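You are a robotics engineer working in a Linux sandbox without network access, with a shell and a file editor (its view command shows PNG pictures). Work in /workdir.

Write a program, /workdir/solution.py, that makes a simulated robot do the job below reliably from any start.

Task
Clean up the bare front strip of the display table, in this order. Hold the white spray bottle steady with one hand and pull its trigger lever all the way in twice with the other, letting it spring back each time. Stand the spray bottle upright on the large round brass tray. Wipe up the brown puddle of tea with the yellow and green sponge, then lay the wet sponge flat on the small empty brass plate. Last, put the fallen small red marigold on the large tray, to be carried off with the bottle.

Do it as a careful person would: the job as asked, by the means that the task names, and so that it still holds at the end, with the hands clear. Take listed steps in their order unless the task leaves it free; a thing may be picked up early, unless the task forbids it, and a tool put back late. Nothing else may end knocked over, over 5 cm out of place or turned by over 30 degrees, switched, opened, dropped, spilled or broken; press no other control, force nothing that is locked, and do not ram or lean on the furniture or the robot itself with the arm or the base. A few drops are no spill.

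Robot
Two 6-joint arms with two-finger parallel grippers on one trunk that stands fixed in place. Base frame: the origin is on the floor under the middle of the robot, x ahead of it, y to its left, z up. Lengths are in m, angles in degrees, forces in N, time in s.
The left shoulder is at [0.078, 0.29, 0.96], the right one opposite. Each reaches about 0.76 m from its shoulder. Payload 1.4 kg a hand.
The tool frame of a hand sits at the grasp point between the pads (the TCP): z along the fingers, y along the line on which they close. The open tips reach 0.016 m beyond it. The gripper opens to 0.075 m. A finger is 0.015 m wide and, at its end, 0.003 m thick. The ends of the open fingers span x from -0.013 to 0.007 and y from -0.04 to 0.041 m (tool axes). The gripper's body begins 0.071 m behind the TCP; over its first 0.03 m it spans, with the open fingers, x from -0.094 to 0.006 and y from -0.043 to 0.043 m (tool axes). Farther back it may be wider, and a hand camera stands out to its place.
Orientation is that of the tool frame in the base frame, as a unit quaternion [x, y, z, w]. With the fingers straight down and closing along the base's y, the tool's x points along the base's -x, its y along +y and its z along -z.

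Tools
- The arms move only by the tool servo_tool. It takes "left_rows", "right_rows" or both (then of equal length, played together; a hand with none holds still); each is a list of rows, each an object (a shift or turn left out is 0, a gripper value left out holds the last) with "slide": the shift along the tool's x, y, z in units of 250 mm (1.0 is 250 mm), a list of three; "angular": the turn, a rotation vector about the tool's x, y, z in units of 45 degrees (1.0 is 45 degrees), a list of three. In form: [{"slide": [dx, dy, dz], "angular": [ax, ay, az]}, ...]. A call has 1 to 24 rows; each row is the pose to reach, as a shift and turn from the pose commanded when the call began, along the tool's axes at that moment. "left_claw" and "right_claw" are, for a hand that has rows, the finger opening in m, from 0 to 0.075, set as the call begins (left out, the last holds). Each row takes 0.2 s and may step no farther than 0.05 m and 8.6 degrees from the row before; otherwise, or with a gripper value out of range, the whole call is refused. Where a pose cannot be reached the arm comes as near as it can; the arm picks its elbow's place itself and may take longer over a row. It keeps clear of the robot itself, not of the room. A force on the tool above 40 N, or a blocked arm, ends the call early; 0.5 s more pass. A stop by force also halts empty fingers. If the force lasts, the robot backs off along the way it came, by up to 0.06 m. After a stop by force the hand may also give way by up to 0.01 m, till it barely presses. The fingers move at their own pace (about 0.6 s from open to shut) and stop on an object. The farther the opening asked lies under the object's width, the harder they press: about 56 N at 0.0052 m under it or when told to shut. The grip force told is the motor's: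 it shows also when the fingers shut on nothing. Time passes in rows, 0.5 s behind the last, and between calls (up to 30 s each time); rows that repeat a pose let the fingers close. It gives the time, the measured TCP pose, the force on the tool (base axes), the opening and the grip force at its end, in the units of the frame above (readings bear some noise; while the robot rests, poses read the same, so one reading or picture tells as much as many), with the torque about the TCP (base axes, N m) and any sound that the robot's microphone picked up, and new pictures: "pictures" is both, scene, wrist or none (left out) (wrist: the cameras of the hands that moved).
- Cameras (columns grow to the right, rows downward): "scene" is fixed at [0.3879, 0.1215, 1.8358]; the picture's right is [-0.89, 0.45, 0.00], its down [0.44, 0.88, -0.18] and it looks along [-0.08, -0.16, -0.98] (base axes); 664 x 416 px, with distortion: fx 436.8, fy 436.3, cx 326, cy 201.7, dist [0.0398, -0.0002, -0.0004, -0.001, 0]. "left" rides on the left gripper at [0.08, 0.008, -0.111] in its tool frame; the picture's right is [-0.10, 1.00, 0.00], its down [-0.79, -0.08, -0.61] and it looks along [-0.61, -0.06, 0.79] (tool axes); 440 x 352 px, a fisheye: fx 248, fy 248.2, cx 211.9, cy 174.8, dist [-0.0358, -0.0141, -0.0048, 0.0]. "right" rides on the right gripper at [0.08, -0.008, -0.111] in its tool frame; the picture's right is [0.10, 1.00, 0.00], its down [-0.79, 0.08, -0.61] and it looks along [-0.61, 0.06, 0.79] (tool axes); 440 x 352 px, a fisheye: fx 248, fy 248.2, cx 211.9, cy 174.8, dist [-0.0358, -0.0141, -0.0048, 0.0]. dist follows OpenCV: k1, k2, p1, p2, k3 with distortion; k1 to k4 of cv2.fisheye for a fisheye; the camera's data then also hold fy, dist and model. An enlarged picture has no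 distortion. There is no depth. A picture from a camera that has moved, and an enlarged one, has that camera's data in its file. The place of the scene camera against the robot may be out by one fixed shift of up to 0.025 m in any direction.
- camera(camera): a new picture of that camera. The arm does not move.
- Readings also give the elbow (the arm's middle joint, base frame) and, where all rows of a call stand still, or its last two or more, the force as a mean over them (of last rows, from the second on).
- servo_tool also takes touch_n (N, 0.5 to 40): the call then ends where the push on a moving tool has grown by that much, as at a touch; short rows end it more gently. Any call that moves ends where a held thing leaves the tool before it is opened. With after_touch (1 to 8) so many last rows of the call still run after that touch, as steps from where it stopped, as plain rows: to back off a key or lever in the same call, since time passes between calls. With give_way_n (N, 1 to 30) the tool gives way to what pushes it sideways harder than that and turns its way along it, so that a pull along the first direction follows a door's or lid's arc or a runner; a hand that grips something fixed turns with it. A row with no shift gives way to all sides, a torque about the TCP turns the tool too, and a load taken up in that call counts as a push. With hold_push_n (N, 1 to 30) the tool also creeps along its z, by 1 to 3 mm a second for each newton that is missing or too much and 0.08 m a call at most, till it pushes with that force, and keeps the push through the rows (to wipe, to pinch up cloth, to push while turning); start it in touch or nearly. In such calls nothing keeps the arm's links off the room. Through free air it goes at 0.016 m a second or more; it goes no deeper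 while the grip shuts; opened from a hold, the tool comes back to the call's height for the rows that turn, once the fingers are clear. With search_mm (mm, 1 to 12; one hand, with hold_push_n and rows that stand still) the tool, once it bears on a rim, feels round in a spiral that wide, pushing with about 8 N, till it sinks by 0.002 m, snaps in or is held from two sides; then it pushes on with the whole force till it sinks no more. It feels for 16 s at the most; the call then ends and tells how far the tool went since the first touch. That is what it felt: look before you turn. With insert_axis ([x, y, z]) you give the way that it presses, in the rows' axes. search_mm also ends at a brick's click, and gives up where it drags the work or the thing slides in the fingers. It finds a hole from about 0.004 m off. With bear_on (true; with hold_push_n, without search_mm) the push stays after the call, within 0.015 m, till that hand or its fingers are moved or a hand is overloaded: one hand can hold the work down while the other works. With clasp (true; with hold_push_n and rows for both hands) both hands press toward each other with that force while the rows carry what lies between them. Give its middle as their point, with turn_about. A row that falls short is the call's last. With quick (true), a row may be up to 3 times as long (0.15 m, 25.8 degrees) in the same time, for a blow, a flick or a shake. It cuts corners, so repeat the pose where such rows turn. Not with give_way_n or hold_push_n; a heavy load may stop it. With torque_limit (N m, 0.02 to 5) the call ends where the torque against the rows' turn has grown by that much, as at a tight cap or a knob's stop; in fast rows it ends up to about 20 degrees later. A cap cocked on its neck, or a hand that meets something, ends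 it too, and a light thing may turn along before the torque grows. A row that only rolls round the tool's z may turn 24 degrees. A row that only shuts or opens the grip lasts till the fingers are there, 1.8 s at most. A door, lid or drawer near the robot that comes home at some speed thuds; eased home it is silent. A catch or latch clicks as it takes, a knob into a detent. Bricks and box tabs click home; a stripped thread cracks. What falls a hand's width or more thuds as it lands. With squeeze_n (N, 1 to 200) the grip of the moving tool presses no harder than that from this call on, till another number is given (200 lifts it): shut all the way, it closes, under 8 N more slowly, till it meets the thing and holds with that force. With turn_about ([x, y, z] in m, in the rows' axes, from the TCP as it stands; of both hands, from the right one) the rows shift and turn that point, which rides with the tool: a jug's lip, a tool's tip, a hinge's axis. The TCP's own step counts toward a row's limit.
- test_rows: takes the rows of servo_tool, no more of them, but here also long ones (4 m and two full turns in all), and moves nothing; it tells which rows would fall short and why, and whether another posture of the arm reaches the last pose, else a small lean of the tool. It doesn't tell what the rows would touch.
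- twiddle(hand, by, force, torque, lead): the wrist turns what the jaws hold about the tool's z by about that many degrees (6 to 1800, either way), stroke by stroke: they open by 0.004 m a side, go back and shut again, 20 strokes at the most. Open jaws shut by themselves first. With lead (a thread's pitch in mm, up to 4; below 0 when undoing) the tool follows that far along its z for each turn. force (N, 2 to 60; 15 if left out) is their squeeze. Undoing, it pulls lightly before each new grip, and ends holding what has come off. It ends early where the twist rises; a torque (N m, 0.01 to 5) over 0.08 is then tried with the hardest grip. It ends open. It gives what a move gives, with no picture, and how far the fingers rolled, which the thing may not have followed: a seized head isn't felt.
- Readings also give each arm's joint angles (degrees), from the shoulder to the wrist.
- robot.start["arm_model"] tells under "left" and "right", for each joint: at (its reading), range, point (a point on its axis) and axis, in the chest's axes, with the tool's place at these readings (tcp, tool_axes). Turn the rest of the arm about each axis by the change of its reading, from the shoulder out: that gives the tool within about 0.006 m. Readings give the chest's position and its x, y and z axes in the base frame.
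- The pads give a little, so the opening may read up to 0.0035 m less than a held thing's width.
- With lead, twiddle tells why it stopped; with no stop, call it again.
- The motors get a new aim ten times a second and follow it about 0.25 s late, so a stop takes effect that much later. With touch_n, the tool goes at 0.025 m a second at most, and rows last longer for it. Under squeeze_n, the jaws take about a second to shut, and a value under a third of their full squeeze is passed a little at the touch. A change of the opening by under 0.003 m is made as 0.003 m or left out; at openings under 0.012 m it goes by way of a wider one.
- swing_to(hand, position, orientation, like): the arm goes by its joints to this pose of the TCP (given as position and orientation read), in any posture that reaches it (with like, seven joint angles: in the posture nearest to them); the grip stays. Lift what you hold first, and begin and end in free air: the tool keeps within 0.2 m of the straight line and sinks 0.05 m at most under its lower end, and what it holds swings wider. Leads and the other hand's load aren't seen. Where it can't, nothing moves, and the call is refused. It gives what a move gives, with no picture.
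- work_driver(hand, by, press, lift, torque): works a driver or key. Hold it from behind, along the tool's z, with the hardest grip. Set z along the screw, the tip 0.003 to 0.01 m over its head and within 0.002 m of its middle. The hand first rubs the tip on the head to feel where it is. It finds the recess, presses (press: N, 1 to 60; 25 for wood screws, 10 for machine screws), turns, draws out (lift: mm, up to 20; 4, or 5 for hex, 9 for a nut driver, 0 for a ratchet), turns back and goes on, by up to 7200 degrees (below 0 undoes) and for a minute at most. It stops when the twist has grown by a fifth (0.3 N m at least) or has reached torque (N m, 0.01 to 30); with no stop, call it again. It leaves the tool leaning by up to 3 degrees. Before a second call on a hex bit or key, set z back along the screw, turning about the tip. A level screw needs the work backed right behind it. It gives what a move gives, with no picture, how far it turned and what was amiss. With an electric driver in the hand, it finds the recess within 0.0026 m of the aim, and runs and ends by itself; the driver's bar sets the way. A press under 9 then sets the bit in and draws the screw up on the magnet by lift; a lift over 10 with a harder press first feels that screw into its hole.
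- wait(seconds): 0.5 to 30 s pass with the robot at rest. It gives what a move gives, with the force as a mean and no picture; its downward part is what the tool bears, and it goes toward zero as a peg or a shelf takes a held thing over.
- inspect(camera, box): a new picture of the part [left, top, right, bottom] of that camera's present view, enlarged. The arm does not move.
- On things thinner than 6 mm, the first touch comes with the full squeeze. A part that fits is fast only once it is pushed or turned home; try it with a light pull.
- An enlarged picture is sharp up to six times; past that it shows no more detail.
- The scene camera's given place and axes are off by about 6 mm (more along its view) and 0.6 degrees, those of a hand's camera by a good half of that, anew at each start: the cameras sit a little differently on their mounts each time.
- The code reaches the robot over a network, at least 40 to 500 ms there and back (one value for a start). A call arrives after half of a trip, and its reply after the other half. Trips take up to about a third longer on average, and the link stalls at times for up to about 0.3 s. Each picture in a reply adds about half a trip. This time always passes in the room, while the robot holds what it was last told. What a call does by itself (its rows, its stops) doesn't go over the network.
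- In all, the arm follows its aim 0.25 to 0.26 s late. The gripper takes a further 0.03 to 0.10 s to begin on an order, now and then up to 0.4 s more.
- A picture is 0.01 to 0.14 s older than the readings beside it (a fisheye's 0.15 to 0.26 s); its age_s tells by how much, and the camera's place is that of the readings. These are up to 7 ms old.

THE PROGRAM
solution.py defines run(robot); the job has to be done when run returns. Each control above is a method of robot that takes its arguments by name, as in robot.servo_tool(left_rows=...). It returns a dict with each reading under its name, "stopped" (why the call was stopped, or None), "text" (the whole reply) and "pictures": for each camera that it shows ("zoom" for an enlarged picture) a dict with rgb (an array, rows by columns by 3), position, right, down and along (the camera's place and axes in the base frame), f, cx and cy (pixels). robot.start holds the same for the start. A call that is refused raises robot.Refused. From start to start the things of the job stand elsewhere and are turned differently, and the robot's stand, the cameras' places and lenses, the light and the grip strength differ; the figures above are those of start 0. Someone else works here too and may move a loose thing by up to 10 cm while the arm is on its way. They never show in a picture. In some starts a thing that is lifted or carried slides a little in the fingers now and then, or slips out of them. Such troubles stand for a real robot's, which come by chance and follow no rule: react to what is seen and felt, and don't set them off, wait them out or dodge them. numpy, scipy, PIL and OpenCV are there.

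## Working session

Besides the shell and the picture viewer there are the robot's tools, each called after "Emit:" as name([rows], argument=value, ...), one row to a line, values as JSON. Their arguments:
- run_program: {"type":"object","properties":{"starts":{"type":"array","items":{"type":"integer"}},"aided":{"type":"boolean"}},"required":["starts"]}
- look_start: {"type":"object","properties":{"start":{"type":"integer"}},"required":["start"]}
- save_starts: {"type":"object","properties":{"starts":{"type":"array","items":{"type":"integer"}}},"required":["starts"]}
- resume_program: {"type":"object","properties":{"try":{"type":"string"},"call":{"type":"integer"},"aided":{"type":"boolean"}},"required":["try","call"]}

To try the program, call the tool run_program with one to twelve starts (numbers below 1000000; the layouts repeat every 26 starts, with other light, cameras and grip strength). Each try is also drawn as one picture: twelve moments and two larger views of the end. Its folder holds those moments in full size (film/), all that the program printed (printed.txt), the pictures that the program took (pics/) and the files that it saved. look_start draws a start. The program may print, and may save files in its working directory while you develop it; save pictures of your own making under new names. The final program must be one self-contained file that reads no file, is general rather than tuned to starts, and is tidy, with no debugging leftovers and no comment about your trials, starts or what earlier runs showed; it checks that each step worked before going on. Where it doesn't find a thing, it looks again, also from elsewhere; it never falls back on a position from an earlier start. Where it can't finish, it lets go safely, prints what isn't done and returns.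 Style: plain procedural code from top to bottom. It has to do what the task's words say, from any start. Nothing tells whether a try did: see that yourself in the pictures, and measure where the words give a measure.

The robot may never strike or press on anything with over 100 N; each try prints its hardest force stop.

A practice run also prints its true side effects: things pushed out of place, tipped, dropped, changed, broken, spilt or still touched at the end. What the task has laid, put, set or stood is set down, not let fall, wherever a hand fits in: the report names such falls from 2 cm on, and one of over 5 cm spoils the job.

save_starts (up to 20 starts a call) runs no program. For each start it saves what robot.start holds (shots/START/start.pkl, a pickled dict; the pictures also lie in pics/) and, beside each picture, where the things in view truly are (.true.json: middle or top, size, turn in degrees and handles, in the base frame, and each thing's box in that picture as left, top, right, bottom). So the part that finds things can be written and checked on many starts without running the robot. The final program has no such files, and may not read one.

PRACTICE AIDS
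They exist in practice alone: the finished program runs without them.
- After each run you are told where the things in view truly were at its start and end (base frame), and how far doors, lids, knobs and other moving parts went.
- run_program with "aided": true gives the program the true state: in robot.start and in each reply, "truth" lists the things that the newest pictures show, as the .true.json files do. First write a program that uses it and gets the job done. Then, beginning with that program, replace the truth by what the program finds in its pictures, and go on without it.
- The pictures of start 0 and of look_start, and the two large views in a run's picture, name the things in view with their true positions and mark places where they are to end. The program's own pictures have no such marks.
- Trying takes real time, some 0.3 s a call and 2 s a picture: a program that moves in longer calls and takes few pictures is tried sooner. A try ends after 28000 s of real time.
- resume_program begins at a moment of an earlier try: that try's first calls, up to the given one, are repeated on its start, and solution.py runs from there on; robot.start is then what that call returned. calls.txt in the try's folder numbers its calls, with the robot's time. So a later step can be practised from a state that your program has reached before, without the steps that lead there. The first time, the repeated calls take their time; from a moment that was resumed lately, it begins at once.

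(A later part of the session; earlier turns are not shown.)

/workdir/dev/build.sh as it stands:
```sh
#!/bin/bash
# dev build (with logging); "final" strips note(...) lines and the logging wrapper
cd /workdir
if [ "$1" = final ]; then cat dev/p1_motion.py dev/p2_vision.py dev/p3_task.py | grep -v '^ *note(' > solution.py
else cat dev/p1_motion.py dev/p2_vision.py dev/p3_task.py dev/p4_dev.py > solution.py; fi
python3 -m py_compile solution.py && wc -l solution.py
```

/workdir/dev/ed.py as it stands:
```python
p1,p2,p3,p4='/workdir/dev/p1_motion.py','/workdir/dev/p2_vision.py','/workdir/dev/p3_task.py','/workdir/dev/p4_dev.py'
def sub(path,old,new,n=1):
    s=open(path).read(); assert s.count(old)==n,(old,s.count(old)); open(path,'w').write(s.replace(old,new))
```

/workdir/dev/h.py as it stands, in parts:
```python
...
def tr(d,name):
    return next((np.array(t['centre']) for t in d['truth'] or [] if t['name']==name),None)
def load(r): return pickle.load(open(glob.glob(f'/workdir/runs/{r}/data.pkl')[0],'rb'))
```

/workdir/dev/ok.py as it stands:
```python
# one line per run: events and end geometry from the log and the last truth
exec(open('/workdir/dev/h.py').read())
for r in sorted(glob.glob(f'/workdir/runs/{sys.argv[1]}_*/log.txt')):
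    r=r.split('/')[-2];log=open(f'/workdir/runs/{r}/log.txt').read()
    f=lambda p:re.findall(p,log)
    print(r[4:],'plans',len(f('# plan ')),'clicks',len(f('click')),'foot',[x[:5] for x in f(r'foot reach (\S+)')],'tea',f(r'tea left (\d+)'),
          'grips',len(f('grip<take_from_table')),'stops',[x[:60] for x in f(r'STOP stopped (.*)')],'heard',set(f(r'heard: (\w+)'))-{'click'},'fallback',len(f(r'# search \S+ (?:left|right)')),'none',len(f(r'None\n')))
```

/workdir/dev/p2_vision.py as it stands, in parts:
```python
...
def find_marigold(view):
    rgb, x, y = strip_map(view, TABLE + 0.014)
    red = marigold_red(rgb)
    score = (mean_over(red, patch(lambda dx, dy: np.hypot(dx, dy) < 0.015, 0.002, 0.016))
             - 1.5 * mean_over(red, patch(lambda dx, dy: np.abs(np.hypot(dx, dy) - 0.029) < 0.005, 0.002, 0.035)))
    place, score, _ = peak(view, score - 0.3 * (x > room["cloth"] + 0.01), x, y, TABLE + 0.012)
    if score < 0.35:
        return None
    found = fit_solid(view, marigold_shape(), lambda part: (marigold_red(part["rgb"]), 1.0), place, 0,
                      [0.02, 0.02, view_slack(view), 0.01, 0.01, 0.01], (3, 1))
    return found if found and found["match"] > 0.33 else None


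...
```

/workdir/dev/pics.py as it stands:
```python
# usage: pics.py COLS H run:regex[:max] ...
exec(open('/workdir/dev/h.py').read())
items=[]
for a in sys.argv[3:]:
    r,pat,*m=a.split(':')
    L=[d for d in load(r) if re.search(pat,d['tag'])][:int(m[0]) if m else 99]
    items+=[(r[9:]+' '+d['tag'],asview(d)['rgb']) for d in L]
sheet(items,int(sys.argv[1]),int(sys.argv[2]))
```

View /workdir/dev/v.png

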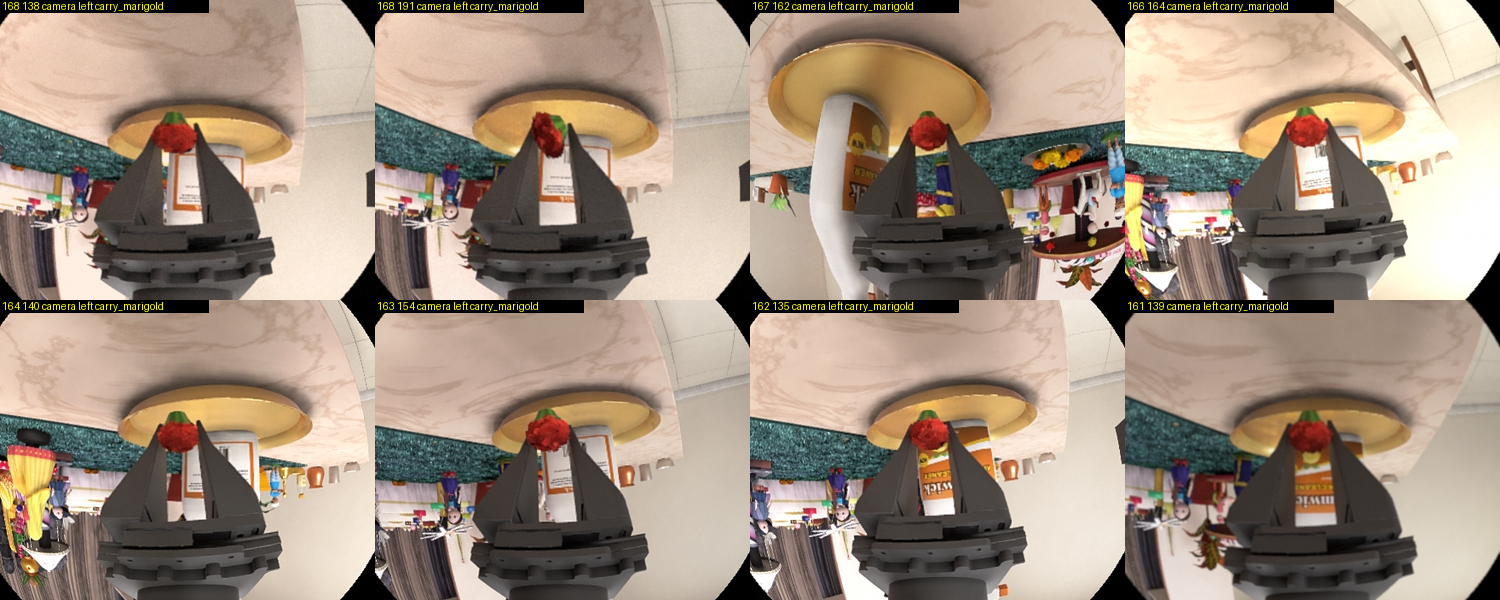

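```bash
cd /workdir && python3 - <<'EOF'
exec(open('/workdir/dev/ed.py').read())
sub(p2,'found["match"] > 0.33 else','found["match"] > (0.6 if "hand" in view else 0.33) else')
EOF
cat > dev/t33.py <<'EOF'
# end margins from the last truth of aided runs
exec(open('/workdir/dev/h.py').read())
rows=[]
for r in sorted(glob.glob(f'/workdir/runs/{sys.argv[1]}_*/data.pkl')):
    r=r.split('/')[-2];D=load(r);d=[d for d in D if 'camera scene' in d['tag']][-1];log=open(f'/workdir/runs/{r}/log.txt').read()
    g=lambda n:tr(d,n)
    if g('red marigold') is None or g('sponge') is None or g('spray bottle') is None: continue
    ap=lambda a,b:1000*np.linalg.norm((g(a)-g(b))[:2])
    rows.append((r[9:],ap('red marigold','large brass tray'),ap('sponge','empty brass plate'),ap('spray bottle','large brass tray'),ap('spray bottle','red marigold'),'tray near None' in log))
A=np.array([x[1:] for x in rows],float)
print(len(A));print(np.percentile(A[:,:4],[0,10,50,90,100],axis=0).round())
for flag in (0,1): print(flag,np.sort(A[A[:,4]==flag,0]).round().astype(int))
print([x[0] for x in rows if x[1]>86 or x[2]>12 or x[3]>35])
EOF
python3 dev/t33.py '0[23][04-9]'; awk '/T:red/{f=1} f' runs/030_start167/log.txt | cut -c1-170 | sed -n 9,32p
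```

```text
130 fold_to<reach l n24 at [0.5089 0.1209 0.8441] err [ 0.7 -1.1  8.5] sag [ 1 -1  8] az -21.1 p 49.3 r -0.2 F [-1.9, 0.3, 2.1] gap 0.0556 0.1
131 fold_to<reach l n1 at [0.508  0.1207 0.843 ] err [-0.8 -0.2 -0.5] sag [ 0 -1  8] az -21.1 p 49.4 r -0.2 F [-0.6, 0.1, 1.5] gap 0.0556 0.1
132 look<take_from_table camera left T:red m [0.587, 0.156, 0.762] y39.0 t0 z0.75
   # near None
133 fold_to<park l n21 at [0.1571 0.4967 1.0701] err [8.4 6.4 0.1] sag [8 6 0] az 63.7 p 59.4 r 0.7 F [2.5, 1.1, 1.7] gap 0.0556 0.0
134 look<search camera scene T:red m [0.587, 0.156, 0.762] y39.0 t0 z0.75
   # search find_tray scene {place=[0.4907 0.358  0.77  ] yaw=-3.302e-07 lean=[ 0. -0.] match=0.8311}
135 look<search camera scene T:red m [0.587, 0.156, 0.762] y39.0 t0 z0.75
136 look<find_bottle camera scene T:red m [0.587, 0.156, 0.762] y39.0 t0 z0.75
   # candidate {place=[0.4856 0.3394 0.969 ] yaw=340.1 lean=[-0.  0.] match=(0.7788 0.8681)}
   # search <lambda> scene {place=[0.4856 0.3394 0.969 ] yaw=340.1 lean=[-0.  0.] match=(0.7788 0.8681)}
138 look<search camera scene T:red m [0.587, 0.156, 0.762] y39.0 t0 z0.75
   # search find_marigold scene {place=[0.5839 0.1612 0.762 ] yaw=-1.881e-07 lean=[ 0. -0.] match=0.7932}
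139 fold_to<reach l n24 at [0.5604 0.1472 0.8409] err [ 1.7 -2.9  5.9] sag [ 2 -3  6] az -15.8 p 49.5 r -0.6 F [1.9, -1.0, 1.0] gap 0.0556 0.1
140 look<take_from_table camera left T:red m [0.587, 0.156, 0.762] y39.0 t0 z0.75
   # near {place=[0.5954 0.1445 0.7861] yaw=-5.83e-06 lean=[-0.  0.] match=0.9181}
141 settle<<genexpr> l n4 at [0.5935 0.1455 0.8319] err [-2.   0.5 -2.4] sag [ 0 -2  4] az -16.0 p 50.0 r -0.0 F [-10.2, 2.3, 1.4] gap 0.0556 0.0
142 settle<<genexpr> l n1 at [0.5956 0.1445 0.8341] err [ 0.2 -0.  -0. ] sag [ 0 -2  4] az -16.4 p 49.8 r -0.1 F [-3.3, 0.8, 0.7] gap 0.0556 0.0
143 look<take_from_table camera left T:red m [0.587, 0.156, 0.762] y39.0 t0 z0.75
   # near {place=[0.5921 0.1462 0.7842] yaw=7.596e-06 lean=[0. 0.] match=0.9198}
144 settle<<genexpr> l n2 at [0.5944 0.1446 0.8247] err [ 2.2 -1.3  4.6] sag [ 2 -3  8] az -16.3 p 50.0 r 0.1 F [-1.1, -0.2, 2.1] gap 0.0556 0.1
145 settle<<genexpr> l n1 at [0.5898 0.1463 0.8165] err [-2.3  0.2 -3.6] sag [ 0 -3  5] az -16.3 p 50.5 r -0.0 F [-2.2, 0.6, 2.1] gap 0.0556 0.0
146 settle<<genexpr> l n1 at [0.5908 0.1464 0.8176] err [-1.3  0.2 -2.6] sag [-1 -3  2] az -16.0 p 50.3 r -0.1 F [-1.5, 0.2, -1.2] gap 0.0556 0.1
147 settle<<genexpr> l n2 at [0.5945 0.1467 0.8109] err [2.4 0.7 3.7] sag [ 1 -2  6] az -16.1 p 49.6 r -0.1 F [-1.1, 0.2, 1.8] gap 0.0556 0.1Traceback (most recent call last):
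  File "/workdir/dev/t33.py", line 5, in <module>
    r=r.split('/')[-2];D=load(r);d=[d for d in D if 'camera scene' in d['tag']][-1];log=open(f'/workdir/runs/{r}/log.txt').read()
                                   ~~~~~~~~~~~~~~~~~~~~~~~~~~~~~~~~~~~~~~~~~~~~^^^^
IndexError: list index out of range
```

```bash
cd /workdir && sed -i "s/d=\[d for d in D if 'camera scene' in d\['tag'\]\]\[-1\];/d=([None]+[d for d in D if 'camera scene' in d['tag']])[-1];/; s/    if g('red marigold') is None/    if d is None or g('red marigold') is None/" dev/t33.py && python3 dev/t33.py '0[23][04-9]'; dev/build.sh
```

```text
45
[[ 59.   0.   4.  66.]
 [ 67.   1.   9.  80.]
 [ 79.   4.  18.  95.]
 [ 87.   7.  35. 107.]
 [267. 279. 416. 257.]]
0 [ 59  59  69  72  75  75  75  76  76  77  77  77  78  79  79  80  80  81  81  81  81  82  83  83 179 228 261 267]
1 [63 65 67 68 72 73 77 79 79 79 79 81 82 83 84 85 88]
['106', '138', '131', '141', '149', '155', '162', '164']
1394 solution.py
```

Emit:
run_program(starts=[168,169,171,172,173,174,175,176,177,178,179,181], aided=true)

```text
start 168: the program ran to its end; ended at 223 s after 176 calls; force stops 0; side effects: none; picture: runs/031_start168/film.png
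truly, at the start (base frame, m): spray bottle middle [0.481, -0.093, 0.885], turned -176.0 degrees; spray bottle trigger middle [0.518, -0.091, 0.975], turned to -0.0 degrees (shut 0.0, open 20.0); large brass tray middle [0.433, 0.261, 0.76], turned 146.0 degrees; sponge middle [0.353, -0.135, 0.766]; empty brass plate middle [0.447, -0.311, 0.758], turned -132.0 degrees; red marigold middle [0.499, 0.018, 0.762], turned -162.0 degrees; small potted plant middle [0.626, -0.214, 0.825], turned -90.0 degrees; yellow sari doll middle [0.645, 0.001, 0.841], turned 90.0 degrees
truly, at the end (base frame, m): spray bottle middle [0.445, 0.285, 0.889], turned 144.0 degrees; large brass tray middle [0.433, 0.261, 0.76], turned 146.0 degrees; sponge middle [0.45, -0.313, 0.77]; empty brass plate middle [0.447, -0.311, 0.758], turned -132.0 degrees; red marigold middle [0.414, 0.183, 0.766], turned -70.0 degrees
truly, parts that move: spray bottle trigger turns from 0 (shut) to 20 (open) degrees: -0 at the start, -0 to 20 on the way, -0 at the end; canopy tassel turns from -60 (shut) to 60 (open) degrees: 0 at the start, 0 to 0 on the way, 0 at the end; swing switch turns from 0 (shut) to 24 (open) degrees: -0 at the start, -0 to -0 on the way, -0 at the end; canopy tassel turns from -60 (shut) to 60 (open) degrees: 0 at the start, 0 to 0 on the way, 0 at the end; canopy tassel turns from -60 (shut) to 60 (open) degrees: 0 at the start, 0 to 0 on the way, 0 at the end; rose-frocked doll rider turns from -70 (shut) to 70 (open) degrees: -0 at the start, -0 to -0 on the way, -0 at the end; blue-frocked doll rider turns from -70 (shut) to 70 (open) degrees: -0 at the start, -0 to -0 on the way, -0 at the end; canopy tassel turns from -60 (shut) to 60 (open) degrees: 0 at the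 start, 0 to 0 on the way, 0 at the end
The whole job is done.

start 169: the program ran to its end; ended at 192 s after 163 calls; force stops 0; side effects: none; picture: runs/031_start169/film.png
truly, at the start (base frame, m): spray bottle middle [0.491, -0.117, 0.885], turned 100.0 degrees; spray bottle trigger middle [0.498, -0.154, 0.975], turned to -0.0 degrees (shut 0.0, open 20.0); large brass tray middle [0.44, 0.307, 0.76], turned 150.0 degrees; sponge middle [0.343, -0.12, 0.766]; empty brass plate middle [0.384, -0.275, 0.758], turned 85.0 degrees; red marigold middle [0.547, -0.017, 0.762], turned -142.0 degrees
truly, at the end (base frame, m): spray bottle middle [0.454, 0.292, 0.889], turned 149.0 degrees; spray bottle trigger middle [0.485, 0.273, 0.979], turned to -0.0 degrees (shut 0.0, open 20.0); large brass tray middle [0.44, 0.307, 0.76], turned 150.0 degrees; sponge middle [0.387, -0.273, 0.77]; empty brass plate middle [0.384, -0.275, 0.758], turned 85.0 degrees; red marigold middle [0.399, 0.236, 0.766], turned -49.0 degrees
truly, parts that move: spray bottle trigger turns from 0 (shut) to 20 (open) degrees: -0 at the start, -0 to 20 on the way, -0 at the end; rose-frocked doll rider turns from -70 (shut) to 70 (open) degrees: -0 at the start, -0 to -0 on the way, -0 at the end; blue-frocked doll rider turns from -70 (shut) to 70 (open) degrees: -0 at the start, -0 to -0 on the way, -0 at the end; umbrella ride canopy turns from 0 (shut) to 360 (open) degrees: -0 at the start, -0 to -0 on the way, -0 at the end; canopy tassel turns from -60 (shut) to 60 (open) degrees: 0 at the start, 0 to 0 on the way, 0 at the end; canopy tassel turns from -60 (shut) to 60 (open) degrees: 0 at the start, 0 to 0 on the way, 0 at the end; canopy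 tassel turns from -60 (shut) to 60 (open) degrees: 0 at the start, 0 to 0 on the way, 0 at the end; swing switch turns from 0 (shut) to 24 (open) degrees: -0 at the start, -0 to -0 on the way, -0 at the end
The whole job is done.

start 171: the program ran to its end; ended at 197 s after 164 calls; force stops 0; side effects: none; picture: runs/031_start171/film.png
truly, at the start (base frame, m): spray bottle middle [0.481, -0.067, 0.885], turned 163.0 degrees; spray bottle trigger middle [0.516, -0.078, 0.975], turned to -0.0 degrees (shut 0.0, open 20.0); large brass tray middle [0.404, 0.353, 0.76], turned 74.0 degrees; sponge middle [0.355, -0.055, 0.766]; empty brass plate middle [0.469, -0.267, 0.758], turned -22.0 degrees; red marigold middle [0.538, 0.06, 0.762], turned 41.0 degrees; clay dancer figurine middle [0.641, 0.387, 0.823], turned 2.0 degrees; yellow sari doll middle [0.662, 0.051, 0.841], turned 90.0 degrees; carousel switch middle [0.674, -0.429, 0.802], turned to -0.0 degrees (shut 0.0, open 24.0); umbrella switch middle [0.674, -0.382, 0.802], turned to -0.0 degrees (shut 0.0, open 24.0); lights switch middle [0.675, -0.476, 0.802], turned to 24.0 degrees (shut 0.0, open 24.0)
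truly, at the end (base frame, m): spray bottle middle [0.42, 0.354, 0.889], turned 159.0 degrees; spray bottle trigger middle [0.454, 0.341, 0.979], turned to -0.0 degrees (shut 0.0, open 20.0); large brass tray middle [0.404, 0.353, 0.76], turned 74.0 degrees; sponge middle [0.471, -0.267, 0.77]; empty brass plate middle [0.469, -0.267, 0.758], turned -22.0 degrees; red marigold middle [0.375, 0.278, 0.766], turned 137.0 degrees
truly, parts that move: spray bottle trigger turns from 0 (shut) to 20 (open) degrees: -0 at the start, -0 to 20 on the way, -0 at the end; carousel switch turns from 0 (shut) to 24 (open) degrees: -0 at the start, -0 to -0 on the way, -0 at the end; umbrella switch turns from 0 (shut) to 24 (open) degrees: -0 at the start, -0 to -0 on the way, -0 at the end; lights switch turns from 0 (shut) to 24 (open) degrees: 24 at the start, 24 to 24 on the way, 24 at the end; swing switch turns from 0 (shut) to 24 (open) degrees: -0 at the start, -0 to -0 on the way, -0 at the end; canopy tassel turns from -60 (shut) to 60 (open) degrees: 0 at the start, 0 to 0 on the way, 0 at the end; canopy tassel turns from -60 (shut) to 60 (open) degrees: 0 at the start, 0 to 0 on the way, 0 at the end; canopy tassel turns from -60 (shut) to 60 (open) degrees: 0 at the start, 0 to 0 on the way, 0 at the end
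The whole job is done.

start 172: the program ran to its end; ended at 196 s after 162 calls; force stops 0; side effects: none; picture: runs/031_start172/film.png
truly, at the start (base frame, m): spray bottle middle [0.556, -0.072, 0.885], turned -64.0 degrees; spray bottle trigger middle [0.54, -0.039, 0.975], turned to -0.0 degrees (shut 0.0, open 20.0); large brass tray middle [0.484, 0.291, 0.76], turned -79.0 degrees; sponge middle [0.438, -0.114, 0.766]; empty brass plate middle [0.453, -0.252, 0.758], turned 176.0 degrees; red marigold middle [0.574, 0.05, 0.762], turned -124.0 degrees
truly, at the end (base frame, m): spray bottle middle [0.482, 0.316, 0.889], turned -31.0 degrees; spray bottle trigger middle [0.451, 0.335, 0.979], turned to -0.0 degrees (shut 0.0, open 20.0); large brass tray middle [0.484, 0.291, 0.76], turned -79.0 degrees; sponge middle [0.455, -0.249, 0.77]; empty brass plate middle [0.453, -0.252, 0.758], turned 176.0 degrees; red marigold middle [0.46, 0.226, 0.766], turned -38.0 degrees
truly, parts that move: spray bottle trigger turns from 0 (shut) to 20 (open) degrees: -0 at the start, -0 to 20 on the way, -0 at the end; blue-frocked doll rider turns from -70 (shut) to 70 (open) degrees: -0 at the start, -0 to -0 on the way, -0 at the end; rose-frocked doll rider turns from -70 (shut) to 70 (open) degrees: -0 at the start, -0 to -0 on the way, -0 at the end; umbrella ride canopy turns from 0 (shut) to 360 (open) degrees: -0 at the start, -0 to -0 on the way, -0 at the end; canopy tassel turns from -60 (shut) to 60 (open) degrees: 0 at the start, 0 to 0 on the way, 0 at the end; swing switch turns from 0 (shut) to 24 (open) degrees: -0 at the start, -0 to -0 on the way, -0 at the end; blonde doll's right arm turns from 0 (shut)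 to 130 (open) degrees: 61.5 at the start, 61.5 to 61.5 on the way, 61.5 at the end; umbrella switch turns from 0 (shut) to 24 (open) degrees: -0 at the start, -0 to -0 on the way, -0 at the end
The whole job is done.

start 173: the program ran to its end; ended at 209 s after 163 calls; force stops 0; side effects: none; picture: runs/031_start173/film.png
truly, at the start (base frame, m): spray bottle middle [0.529, -0.022, 0.885], turned -5.0 degrees; spray bottle trigger middle [0.492, -0.019, 0.975], turned to -0.0 degrees (shut 0.0, open 20.0); large brass tray middle [0.393, 0.281, 0.76], turned -8.0 degrees; sponge middle [0.349, -0.099, 0.766]; empty brass plate middle [0.441, -0.254, 0.758], turned -170.0 degrees; red marigold middle [0.479, 0.06, 0.762], turned -166.0 degrees
truly, at the end (base frame, m): spray bottle middle [0.391, 0.3, 0.889], turned -33.0 degrees; large brass tray middle [0.393, 0.281, 0.76], turned -8.0 degrees; sponge middle [0.445, -0.255, 0.77]; empty brass plate middle [0.441, -0.254, 0.758], turned -170.0 degrees; red marigold middle [0.361, 0.212, 0.766], turned -75.0 degrees
truly, parts that move: spray bottle trigger turns from 0 (shut) to 20 (open) degrees: -0 at the start, -0 to 20 on the way, -0 at the end; canopy tassel turns from -60 (shut) to 60 (open) degrees: 0 at the start, 0 to 0 on the way, 0 at the end; rose-frocked doll rider turns from -70 (shut) to 70 (open) degrees: -0 at the start, -0 to -0 on the way, -0 at the end; blue-frocked doll rider turns from -70 (shut) to 70 (open) degrees: -0 at the start, -0 to -0 on the way, -0 at the end; canopy tassel turns from -60 (shut) to 60 (open) degrees: 0 at the start, 0 to 0 on the way, 0 at the end; canopy tassel turns from -60 (shut) to 60 (open) degrees: 0 at the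 start, 0 to 0 on the way, 0 at the end; umbrella ride canopy turns from 0 (shut) to 360 (open) degrees: -0 at the start, -0 to -0 on the way, -0 at the end; canopy tassel turns from -60 (shut) to 60 (open) degrees: -0 at the start, -0 to -0 on the way, -0 at the end
The whole job is done.

start 174: the program ran to its end; ended at 140 s after 110 calls; force stops 0; side effects: sponge was laid on the spill, not wiped over it; picture: runs/031_start174/film.png
truly, at the start (base frame, m): spray bottle middle [0.576, -0.085, 0.885], turned -22.0 degrees; large brass tray middle [0.49, 0.208, 0.76], turned 83.0 degrees; sponge middle [0.405, -0.168, 0.766]; empty brass plate middle [0.499, -0.36, 0.758], turned -151.0 degrees; red marigold middle [0.609, 0.0, 0.762], turned -111.0 degrees
truly, at the end (base frame, m): spray bottle middle [0.503, 0.22, 0.889], turned -42.0 degrees; spray bottle trigger middle [0.475, 0.244, 0.979], turned to -0.0 degrees (shut 0.0, open 20.0); large brass tray middle [0.49, 0.208, 0.76], turned 83.0 degrees; sponge middle [0.405, -0.168, 0.766]; empty brass plate middle [0.499, -0.36, 0.758], turned -151.0 degrees; red marigold middle [0.609, 0.0, 0.762], turned -111.0 degrees
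truly, parts that move: spray bottle trigger turns from 0 (shut) to 20 (open) degrees: -0 at the start, -0 to 20 on the way, -0 at the end; canopy tassel turns from -60 (shut) to 60 (open) degrees: 0 at the start, 0 to 0 on the way, 0 at the end; canopy tassel turns from -60 (shut) to 60 (open) degrees: 0 at the start, 0 to 0 on the way, 0 at the end; rose-frocked doll rider turns from -70 (shut) to 70 (open) degrees: -0 at the start, -0 to -0 on the way, -0 at the end; blue-frocked doll rider turns from -70 (shut) to 70 (open) degrees: -0 at the start, -0 to -0 on the way, -0 at the end; canopy tassel turns from -60 (shut) to 60 (open) degrees: 0 at the start, 0 to 0 on the way, 0 at the end; umbrella ride canopy turns from 0 (shut) to 360 (open) degrees: -0 at the start, -0 to -0 on the way, -0 at the end; swing switch turns from 0 (shut) to 24 (open) degrees: -0 at the start, -0 to -0 on the way, -0 at the end
Not done: standing the bottle on the tray; wiping up the tea; laying the sponge on the plate; putting the marigold on the tray

start 175: the program ran to its end; ended at 262 s after 221 calls; force stops 0; side effects: none; picture: runs/031_start175/film.png
truly, at the start (base frame, m): spray bottle middle [0.53, -0.043, 0.885], turned -96.0 degrees; spray bottle trigger middle [0.534, -0.006, 0.975], turned to -0.0 degrees (shut 0.0, open 20.0); large brass tray middle [0.444, 0.339, 0.76], turned 3.0 degrees; sponge middle [0.337, -0.084, 0.766]; empty brass plate middle [0.424, -0.258, 0.758], turned 142.0 degrees; red marigold middle [0.491, 0.076, 0.762], turned -175.0 degrees; clay dancer figurine middle [0.641, 0.387, 0.823], turned 2.0 degrees; carousel switch middle [0.674, -0.429, 0.802], turned to -0.0 degrees (shut 0.0, open 24.0);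 umbrella switch middle [0.674, -0.382, 0.802], turned to -0.0 degrees (shut 0.0, open 24.0); lights switch middle [0.675, -0.476, 0.802], turned to 24.0 degrees (shut 0.0, open 24.0)
truly, at the end (base frame, m): spray bottle middle [0.47, 0.316, 0.889], turned 160.0 degrees; large brass tray middle [0.444, 0.339, 0.76], turned 3.0 degrees; sponge middle [0.425, -0.259, 0.77]; empty brass plate middle [0.424, -0.258, 0.758], turned 142.0 degrees; red marigold middle [0.375, 0.376, 0.766], turned 168.0 degrees
truly, parts that move: spray bottle trigger turns from 0 (shut) to 20 (open) degrees: -0 at the start, -0 to 20 on the way, -0 at the end; carousel switch turns from 0 (shut) to 24 (open) degrees: -0 at the start, -0 to -0 on the way, -0 at the end; umbrella switch turns from 0 (shut) to 24 (open) degrees: -0 at the start, -0 to -0 on the way, -0 at the end; lights switch turns from 0 (shut) to 24 (open) degrees: 24 at the start, 24 to 24 on the way, 24 at the end; swing switch turns from 0 (shut) to 24 (open) degrees: -0 at the start, -0 to -0 on the way, -0 at the end; blonde doll's left arm turns from 0 (shut) to 130 (open) degrees: 6 at the start, 6 to 6 on the way, 6 at the end; blonde doll's right arm turns from 0 (shut) to 130 (open) degrees: 61.5 at the start, 61.5 to 61.5 on the way, 61.5 at the end; rose-frocked doll rider turns from -70 (shut) to 70 (open) degrees: -0 at the start, -0 to -0 on the way, -0 at the end
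The whole job is done.

start 176: the program ran to its end; ended at 281 s after 193 calls; force stops 0; side effects: none; picture: runs/031_start176/film.png
truly, at the start (base frame, m): spray bottle middle [0.551, -0.076, 0.885], turned 69.0 degrees; spray bottle trigger middle [0.538, -0.111, 0.975], turned to -0.0 degrees (shut 0.0, open 20.0); large brass tray middle [0.487, 0.266, 0.76], turned 174.0 degrees; sponge middle [0.402, -0.11, 0.766]; empty brass plate middle [0.501, -0.312, 0.758], turned 133.0 degrees; red marigold middle [0.539, 0.062, 0.762], turned -37.0 degrees
truly, at the end (base frame, m): spray bottle middle [0.494, 0.288, 0.889], turned -36.0 degrees; spray bottle trigger middle [0.464, 0.31, 0.979], turned to -0.0 degrees (shut 0.0, open 20.0); large brass tray middle [0.487, 0.266, 0.76], turned 175.0 degrees; sponge middle [0.503, -0.312, 0.77]; empty brass plate middle [0.501, -0.312, 0.758], turned 133.0 degrees; red marigold middle [0.446, 0.207, 0.766], turned 45.0 degrees
truly, parts that move: spray bottle trigger turns from 0 (shut) to 20 (open) degrees: -0 at the start, -0 to 20 on the way, -0 at the end; swing switch turns from 0 (shut) to 24 (open) degrees: -0 at the start, -0 to -0 on the way, -0 at the end; umbrella switch turns from 0 (shut) to 24 (open) degrees: -0 at the start, -0 to -0 on the way, -0 at the end; carousel switch turns from 0 (shut) to 24 (open) degrees: -0 at the start, -0 to -0 on the way, -0 at the end; lights switch turns from 0 (shut) to 24 (open) degrees: 24 at the start, 24 to 24 on the way, 24 at the end; rose-frocked doll rider turns from -70 (shut) to 70 (open) degrees: -0 at the start, -0 to -0 on the way, -0 at the end; blue-frocked doll rider turns from -70 (shut) to 70 (open) degrees: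 -0 at the start, -0 to -0 on the way, -0 at the end; umbrella ride canopy turns from 0 (shut) to 360 (open) degrees: -0 at the start, -0 to -0 on the way, -0 at the end
The whole job is done.

start 177: the program ran to its end; ended at 289 s after 184 calls; force stops 0; side effects: none; picture: runs/031_start177/film.png
truly, at the start (base frame, m): spray bottle middle [0.601, -0.006, 0.885], turned 102.0 degrees; large brass tray middle [0.462, 0.255, 0.76], turned -94.0 degrees; sponge middle [0.41, -0.266, 0.766]; empty brass plate middle [0.569, -0.297, 0.758], turned 103.0 degrees; red marigold middle [0.561, 0.101, 0.762], turned -81.0 degrees
truly, at the end (base frame, m): spray bottle middle [0.442, 0.266, 0.889], turned 142.0 degrees; spray bottle trigger middle [0.471, 0.243, 0.979], turned to -0.0 degrees (shut 0.0, open 20.0); large brass tray middle [0.461, 0.255, 0.76], turned -94.0 degrees; sponge middle [0.567, -0.296, 0.77]; empty brass plate middle [0.569, -0.297, 0.758], turned 103.0 degrees; red marigold middle [0.434, 0.18, 0.766], turned 2.0 degrees
truly, parts that move: spray bottle trigger turns from 0 (shut) to 20 (open) degrees: -0 at the start, -0 to 20 on the way, -0 at the end; canopy tassel turns from -60 (shut) to 60 (open) degrees: 0 at the start, 0 to 0 on the way, 0 at the end; blue-frocked doll rider turns from -70 (shut) to 70 (open) degrees: -0 at the start, -0 to -0 on the way, -0 at the end; canopy tassel turns from -60 (shut) to 60 (open) degrees: 0 at the start, 0 to 0 on the way, 0 at the end; rose-frocked doll rider turns from -70 (shut) to 70 (open) degrees: -0 at the start, -0 to -0 on the way, -0 at the end; umbrella ride canopy turns from 0 (shut) to 360 (open) degrees: -0 at the start, -0 to -0 on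 the way, -0 at the end; purple-frocked doll's right arm turns from 0 (shut) to 130 (open) degrees: 2 at the start, 2 to 2 on the way, 2 at the end; black-hatted doll rider turns from -70 (shut) to 70 (open) degrees: 0 at the start, 0 to 0 on the way, 0 at the end
The whole job is done.

start 178: the program ran to its end; ended at 205 s after 170 calls; force stops 0; side effects: none; picture: runs/031_start178/film.png
truly, at the start (base frame, m): spray bottle middle [0.526, -0.011, 0.885], turned 120.0 degrees; spray bottle trigger middle [0.544, -0.043, 0.975], turned to -0.0 degrees (shut 0.0, open 20.0); large brass tray middle [0.456, 0.369, 0.76], turned 176.0 degrees; sponge middle [0.377, -0.024, 0.766]; empty brass plate middle [0.506, -0.198, 0.758], turned 114.0 degrees; red marigold middle [0.524, 0.098, 0.762], turned -130.0 degrees; clay dancer figurine middle [0.641, 0.387, 0.823], turned 2.0 degrees; carousel switch middle [0.674, -0.429, 0.802], turned to -0.0 degrees (shut 0.0, open 24.0); umbrella switch middle [0.674, -0.382, 0.802], turned to -0.0 degrees (shut 0.0, open 24.0); lights switch middle [0.675, -0.476, 0.802], turned to 24.0 degrees (shut 0.0, open 24.0); swing switch middle [0.674, -0.335, 0.802], turned to -0.0 degrees (shut 0.0, open 24.0)
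truly, at the end (base frame, m): spray bottle middle [0.457, 0.367, 0.889], turned 162.0 degrees; spray bottle trigger middle [0.492, 0.355, 0.979], turned to -0.0 degrees (shut 0.0, open 20.0); large brass tray middle [0.459, 0.369, 0.76], turned 177.0 degrees; sponge middle [0.512, -0.198, 0.77]; empty brass plate middle [0.506, -0.198, 0.758], turned 114.0 degrees; red marigold middle [0.426, 0.295, 0.766], turned -42.0 degrees
truly, parts that move: spray bottle trigger turns from 0 (shut) to 20 (open) degrees: -0 at the start, -0 to 20 on the way, -0 at the end; carousel switch turns from 0 (shut) to 24 (open) degrees: -0 at the start, -0 to -0 on the way, -0 at the end; umbrella switch turns from 0 (shut) to 24 (open) degrees: -0 at the start, -0 to -0 on the way, -0 at the end; lights switch turns from 0 (shut) to 24 (open) degrees: 24 at the start, 24 to 24 on the way, 24 at the end; swing switch turns from 0 (shut) to 24 (open) degrees: -0 at the start, -0 to -0 on the way, -0 at the end; blue-frocked doll rider turns from -70 (shut) to 70 (open) degrees: -0 at the start, -0 to -0 on the way, -0 at the end; rose-frocked doll rider turns from -70 (shut) to 70 (open) degrees: -0 at the start, -0 to -0 on the way, -0 at the end; umbrella ride canopy turns from 0 (shut) to 360 (open) degrees: -0 at the start, -0 to -0 on the way, -0 at the end
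The whole job is done.

start 179: the program ran to its end; ended at 215 s after 163 calls; force stops 0; side effects: none; picture: runs/031_start179/film.png
truly, at the start (base frame, m): spray bottle middle [0.5, -0.037, 0.885], turned -90.0 degrees; spray bottle trigger middle [0.5, -0.001, 0.975], turned to -0.0 degrees (shut 0.0, open 20.0); large brass tray middle [0.432, 0.326, 0.76], turned -141.0 degrees; sponge middle [0.385, -0.043, 0.766]; empty brass plate middle [0.416, -0.26, 0.758], turned -18.0 degrees; red marigold middle [0.563, 0.04, 0.762], turned -111.0 degrees
truly, at the end (base frame, m): spray bottle middle [0.433, 0.339, 0.889], turned -27.0 degrees; spray bottle trigger middle [0.401, 0.355, 0.979], turned to -0.0 degrees (shut 0.0, open 20.0); large brass tray middle [0.432, 0.326, 0.76], turned -141.0 degrees; sponge middle [0.389, -0.341, 0.77]; empty brass plate middle [0.388, -0.344, 0.758], turned -11.0 degrees; red marigold middle [0.392, 0.259, 0.766], turned -46.0 degrees
truly, parts that move: spray bottle trigger turns from 0 (shut) to 20 (open) degrees: -0 at the start, -0 to 20 on the way, -0 at the end; blue-frocked doll rider turns from -70 (shut) to 70 (open) degrees: -0 at the start, -0 to -0 on the way, -0 at the end; rose-frocked doll rider turns from -70 (shut) to 70 (open) degrees: -0 at the start, -0 to -0 on the way, -0 at the end; canopy tassel turns from -60 (shut) to 60 (open) degrees: 0 at the start, 0 to 0 on the way, 0 at the end; canopy tassel turns from -60 (shut) to 60 (open) degrees: 0 at the start, 0 to 0 on the way, 0 at the end; umbrella ride canopy turns from 0 (shut) to 360 (open) degrees: -0 at the start, -0 to -0 on the way, -0 at the end; canopy tassel turns from -60 (shut) to 60 (open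) degrees: 0 at the start, 0 to 0 on the way, 0 at the end; swing switch turns from 0 (shut) to 24 (open) degrees: -0 at the start, -0 to -0 on the way, -0 at the end
The whole job is done.

start 181: the program ran to its end; ended at 216 s after 186 calls; force stops 0; side effects: none; picture: runs/031_start181/film.png
truly, at the start (base frame, m): spray bottle middle [0.578, -0.109, 0.885], turned -160.0 degrees; spray bottle trigger middle [0.613, -0.097, 0.975], turned to -0.0 degrees (shut 0.0, open 20.0); large brass tray middle [0.475, 0.253, 0.76], turned -64.0 degrees; sponge middle [0.406, -0.076, 0.766]; empty brass plate middle [0.553, -0.313, 0.758], turned 35.0 degrees; red marigold middle [0.563, 0.007, 0.762], turned 142.0 degrees
truly, at the end (base frame, m): spray bottle middle [0.481, 0.267, 0.889], turned 144.0 degrees; spray bottle trigger middle [0.511, 0.245, 0.979], turned to -0.0 degrees (shut 0.0, open 20.0); large brass tray middle [0.475, 0.253, 0.76], turned -65.0 degrees; sponge middle [0.558, -0.315, 0.77]; empty brass plate middle [0.553, -0.313, 0.758], turned 35.0 degrees; red marigold middle [0.437, 0.184, 0.766], turned -133.0 degrees
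truly, parts that move: spray bottle trigger turns from 0 (shut) to 20 (open) degrees: -0 at the start, -0 to 20 on the way, -0 at the end; swing switch turns from 0 (shut) to 24 (open) degrees: -0 at the start, -0 to -0 on the way, -0 at the end; umbrella switch turns from 0 (shut) to 24 (open) degrees: -0 at the start, -0 to -0 on the way, -0 at the end; canopy tassel turns from -60 (shut) to 60 (open) degrees: 0 at the start, 0 to 0 on the way, 0 at the end; rose-frocked doll rider turns from -70 (shut) to 70 (open) degrees: -0 at the start, -0 to -0 on the way, -0 at the end; blue-frocked doll rider turns from -70 (shut) to 70 (open) degrees: -0 at the start, -0 to -0 on the way, -0 at the end; canopy tassel turns from -60 (shut) to 60 (open) degrees: 0 at the start, 0 to 0 on the way, 0 at the end; canopy tassel turns from -60 (shut) to 60 (open) degrees: 0 at the start, 0 to 0 on the way, 0 at the end
The whole job is done.
```

```bash
cd /workdir && python3 dev/ok.py 031 | cut -c1-150; grep "# " runs/031_start174/log.txt | cut -c1-150 | tail -32;  python3 dev/pics.py 4 330 '031_start174:inspect scene find_bottle' '031_start174:camera (left|right) search'
```

```text
start168 plans 1 clicks 2 foot ['0.071', '0.071'] tea ['0'] grips 2 stops [] heard set() fallback 0 none 1
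start169 plans 1 clicks 2 foot ['0.069', '0.069'] tea ['0'] grips 2 stops [] heard set() fallback 0 none 0
start171 plans 1 clicks 2 foot ['0.063', '0.063'] tea ['0'] grips 2 stops [] heard set() fallback 0 none 0
start172 plans 1 clicks 2 foot ['0.072', '0.072'] tea ['0'] grips 2 stops [] heard set() fallback 0 none 0
start173 plans 1 clicks 2 foot ['0.065', '0.065'] tea ['0'] grips 2 stops [] heard set() fallback 0 none 0
start174 plans 1 clicks 2 foot [] tea [] grips 0 stops [] heard set() fallback 3 none 6
start175 plans 3 clicks 2 foot ['0.424', '0.080', '0.080'] tea ['0'] grips 2 stops ['in row 7 (left hand): the held thing left the tool; the comm'] he
start176 plans 2 clicks 2 foot ['0.065', '0.065'] tea ['0'] grips 2 stops [] heard set() fallback 0 none 2
start177 plans 1 clicks 2 foot ['0.081', '0.081'] tea ['0'] grips 2 stops [] heard set() fallback 1 none 2
start178 plans 1 clicks 2 foot ['0.055', '0.055'] tea ['40', '0'] grips 2 stops [] heard set() fallback 0 none 0
start179 plans 1 clicks 2 foot ['0.058', '0.058'] tea ['0'] grips 2 stops ['in row 3 (right hand): the held thing left the tool; the com'] heard set()
start181 plans 2 clicks 2 foot ['0.060', '0.060'] tea ['0'] grips 2 stops [] heard set() fallback 0 none 0
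   # candidate {place=[0.5308 0.239  0.969 ] yaw=242.1 lean=[0. 0.] match=(0.3531 0.9138)}
   # candidate {place=[0.5338 0.2371 0.969 ] yaw=238 lean=[0. 0.] match=(0.345 0.9014)}
   # search <lambda> scene None
   # candidate {place=[0.528  0.2407 0.969 ] yaw=245.9 lean=[0. 0.] match=(0.3602 0.9259)}
   # candidate {place=[0.5312 0.2389 0.969 ] yaw=241.7 lean=[0. 0.] match=(0.3513 0.9123)}
   # candidate {place=[0.534  0.2371 0.969 ] yaw=237.7 lean=[0. 0.] match=(0.3442 0.8995)}
   # candidate {place=[0.5278 0.2409 0.969 ] yaw=246 lean=[0. 0.] match=(0.3607 0.9266)}
   # candidate {place=[0.5312 0.239  0.969 ] yaw=241.4 lean=[0. 0.] match=(0.3525 0.9123)}
   # candidate {place=[0.5124 0.1291 0.969 ] yaw=95.4 lean=[-0. -0.] match=(0.456 0.533)}
   # candidate {place=[0.5278 0.2409 0.969 ] yaw=246 lean=[0. 0.] match=(0.3626 0.9266)}
   # candidate {place=[0.5308 0.239  0.969 ] yaw=242.1 lean=[0. 0.] match=(0.354 0.914)}
   # candidate {place=[0.5338 0.2372 0.969 ] yaw=238 lean=[0. 0.] match=(0.3452 0.9017)}
   # search <lambda> scene None
   # candidate {place=[0.5363 0.2448 0.9593] yaw=176.5 lean=[ -4.9 -13.5] match=(0.6036 0.4972)}
   # candidate {place=[0.8004 0.3742 0.9577] yaw=329.7 lean=[ 20.4 -16.6] match=(0.02656 0.3879)}
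   # candidate {place=[0.7473 0.0773 0.9809] yaw=161 lean=[  3.9 -10. ] match=(0.5458 0.3311)}
   # candidate {place=[0.7677 0.0667 0.9741] yaw=155.7 lean=[ 8.3 -9.3] match=(0.4551 0.2849)}
   # candidate {place=[0.8014 0.0174 0.9469] yaw=102.6 lean=[ 5.7 -6.8] match=(0.3017 0.1134)}
   # candidate {place=[0.7589 0.0723 0.9666] yaw=161.8 lean=[4.2 1.2] match=(0.4231 0.1456)}
   # candidate {place=[0.5331 0.2443 0.9617] yaw=175.5 lean=[ -4.6 -13.9] match=(0.6237 0.096)}
   # candidate {place=[0.7905 0.3721 0.961 ] yaw=335.4 lean=[ 23.7 -18.8] match=(0.01468 0.4053)}
   # candidate {place=[0.7539 0.3139 0.9697] yaw=-1.23 lean=[  5.8 -17.5] match=(0.07153 0.1151)}
   # search <lambda> left None
   # candidate {place=[ 0.6639 -0.0477  0.9367] yaw=206.5 lean=[ 1.7 13.9] match=(0.01779 0.01077)}
   # candidate {place=[ 0.7627 -0.0678  0.9499] yaw=284.5 lean=[-2.9 10.8] match=(0.04759 0.2193)}
   # candidate {place=[ 0.824  -0.0745  0.9463] yaw=265.1 lean=[ 3.9 11.6] match=(0.07148 0.2825)}
   # candidate {place=[ 0.4048 -0.3612  0.9019] yaw=79.34 lean=[-7.5 17.5] match=(0.06435 0.1212)}
   # candidate {place=[ 0.6663 -0.0469  0.9375] yaw=206.7 lean=[ 2.2 12.3] match=(0.01771 0.01578)}
   # candidate {place=[ 0.7574 -0.0701  0.9505] yaw=287.3 lean=[-4.1 13.7] match=(0.04774 0.2064)}
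   # candidate {place=[ 0.8098 -0.0784  0.9499] yaw=261.9 lean=[ 3.6 11.3] match=(0.07545 0.2765)}
   # search <lambda> right None
   # search find_tray scene {place=[0.498  0.2076 0.77  ] yaw=-1.097e-05 lean=[ 0. -0.] match=0.8453}
```

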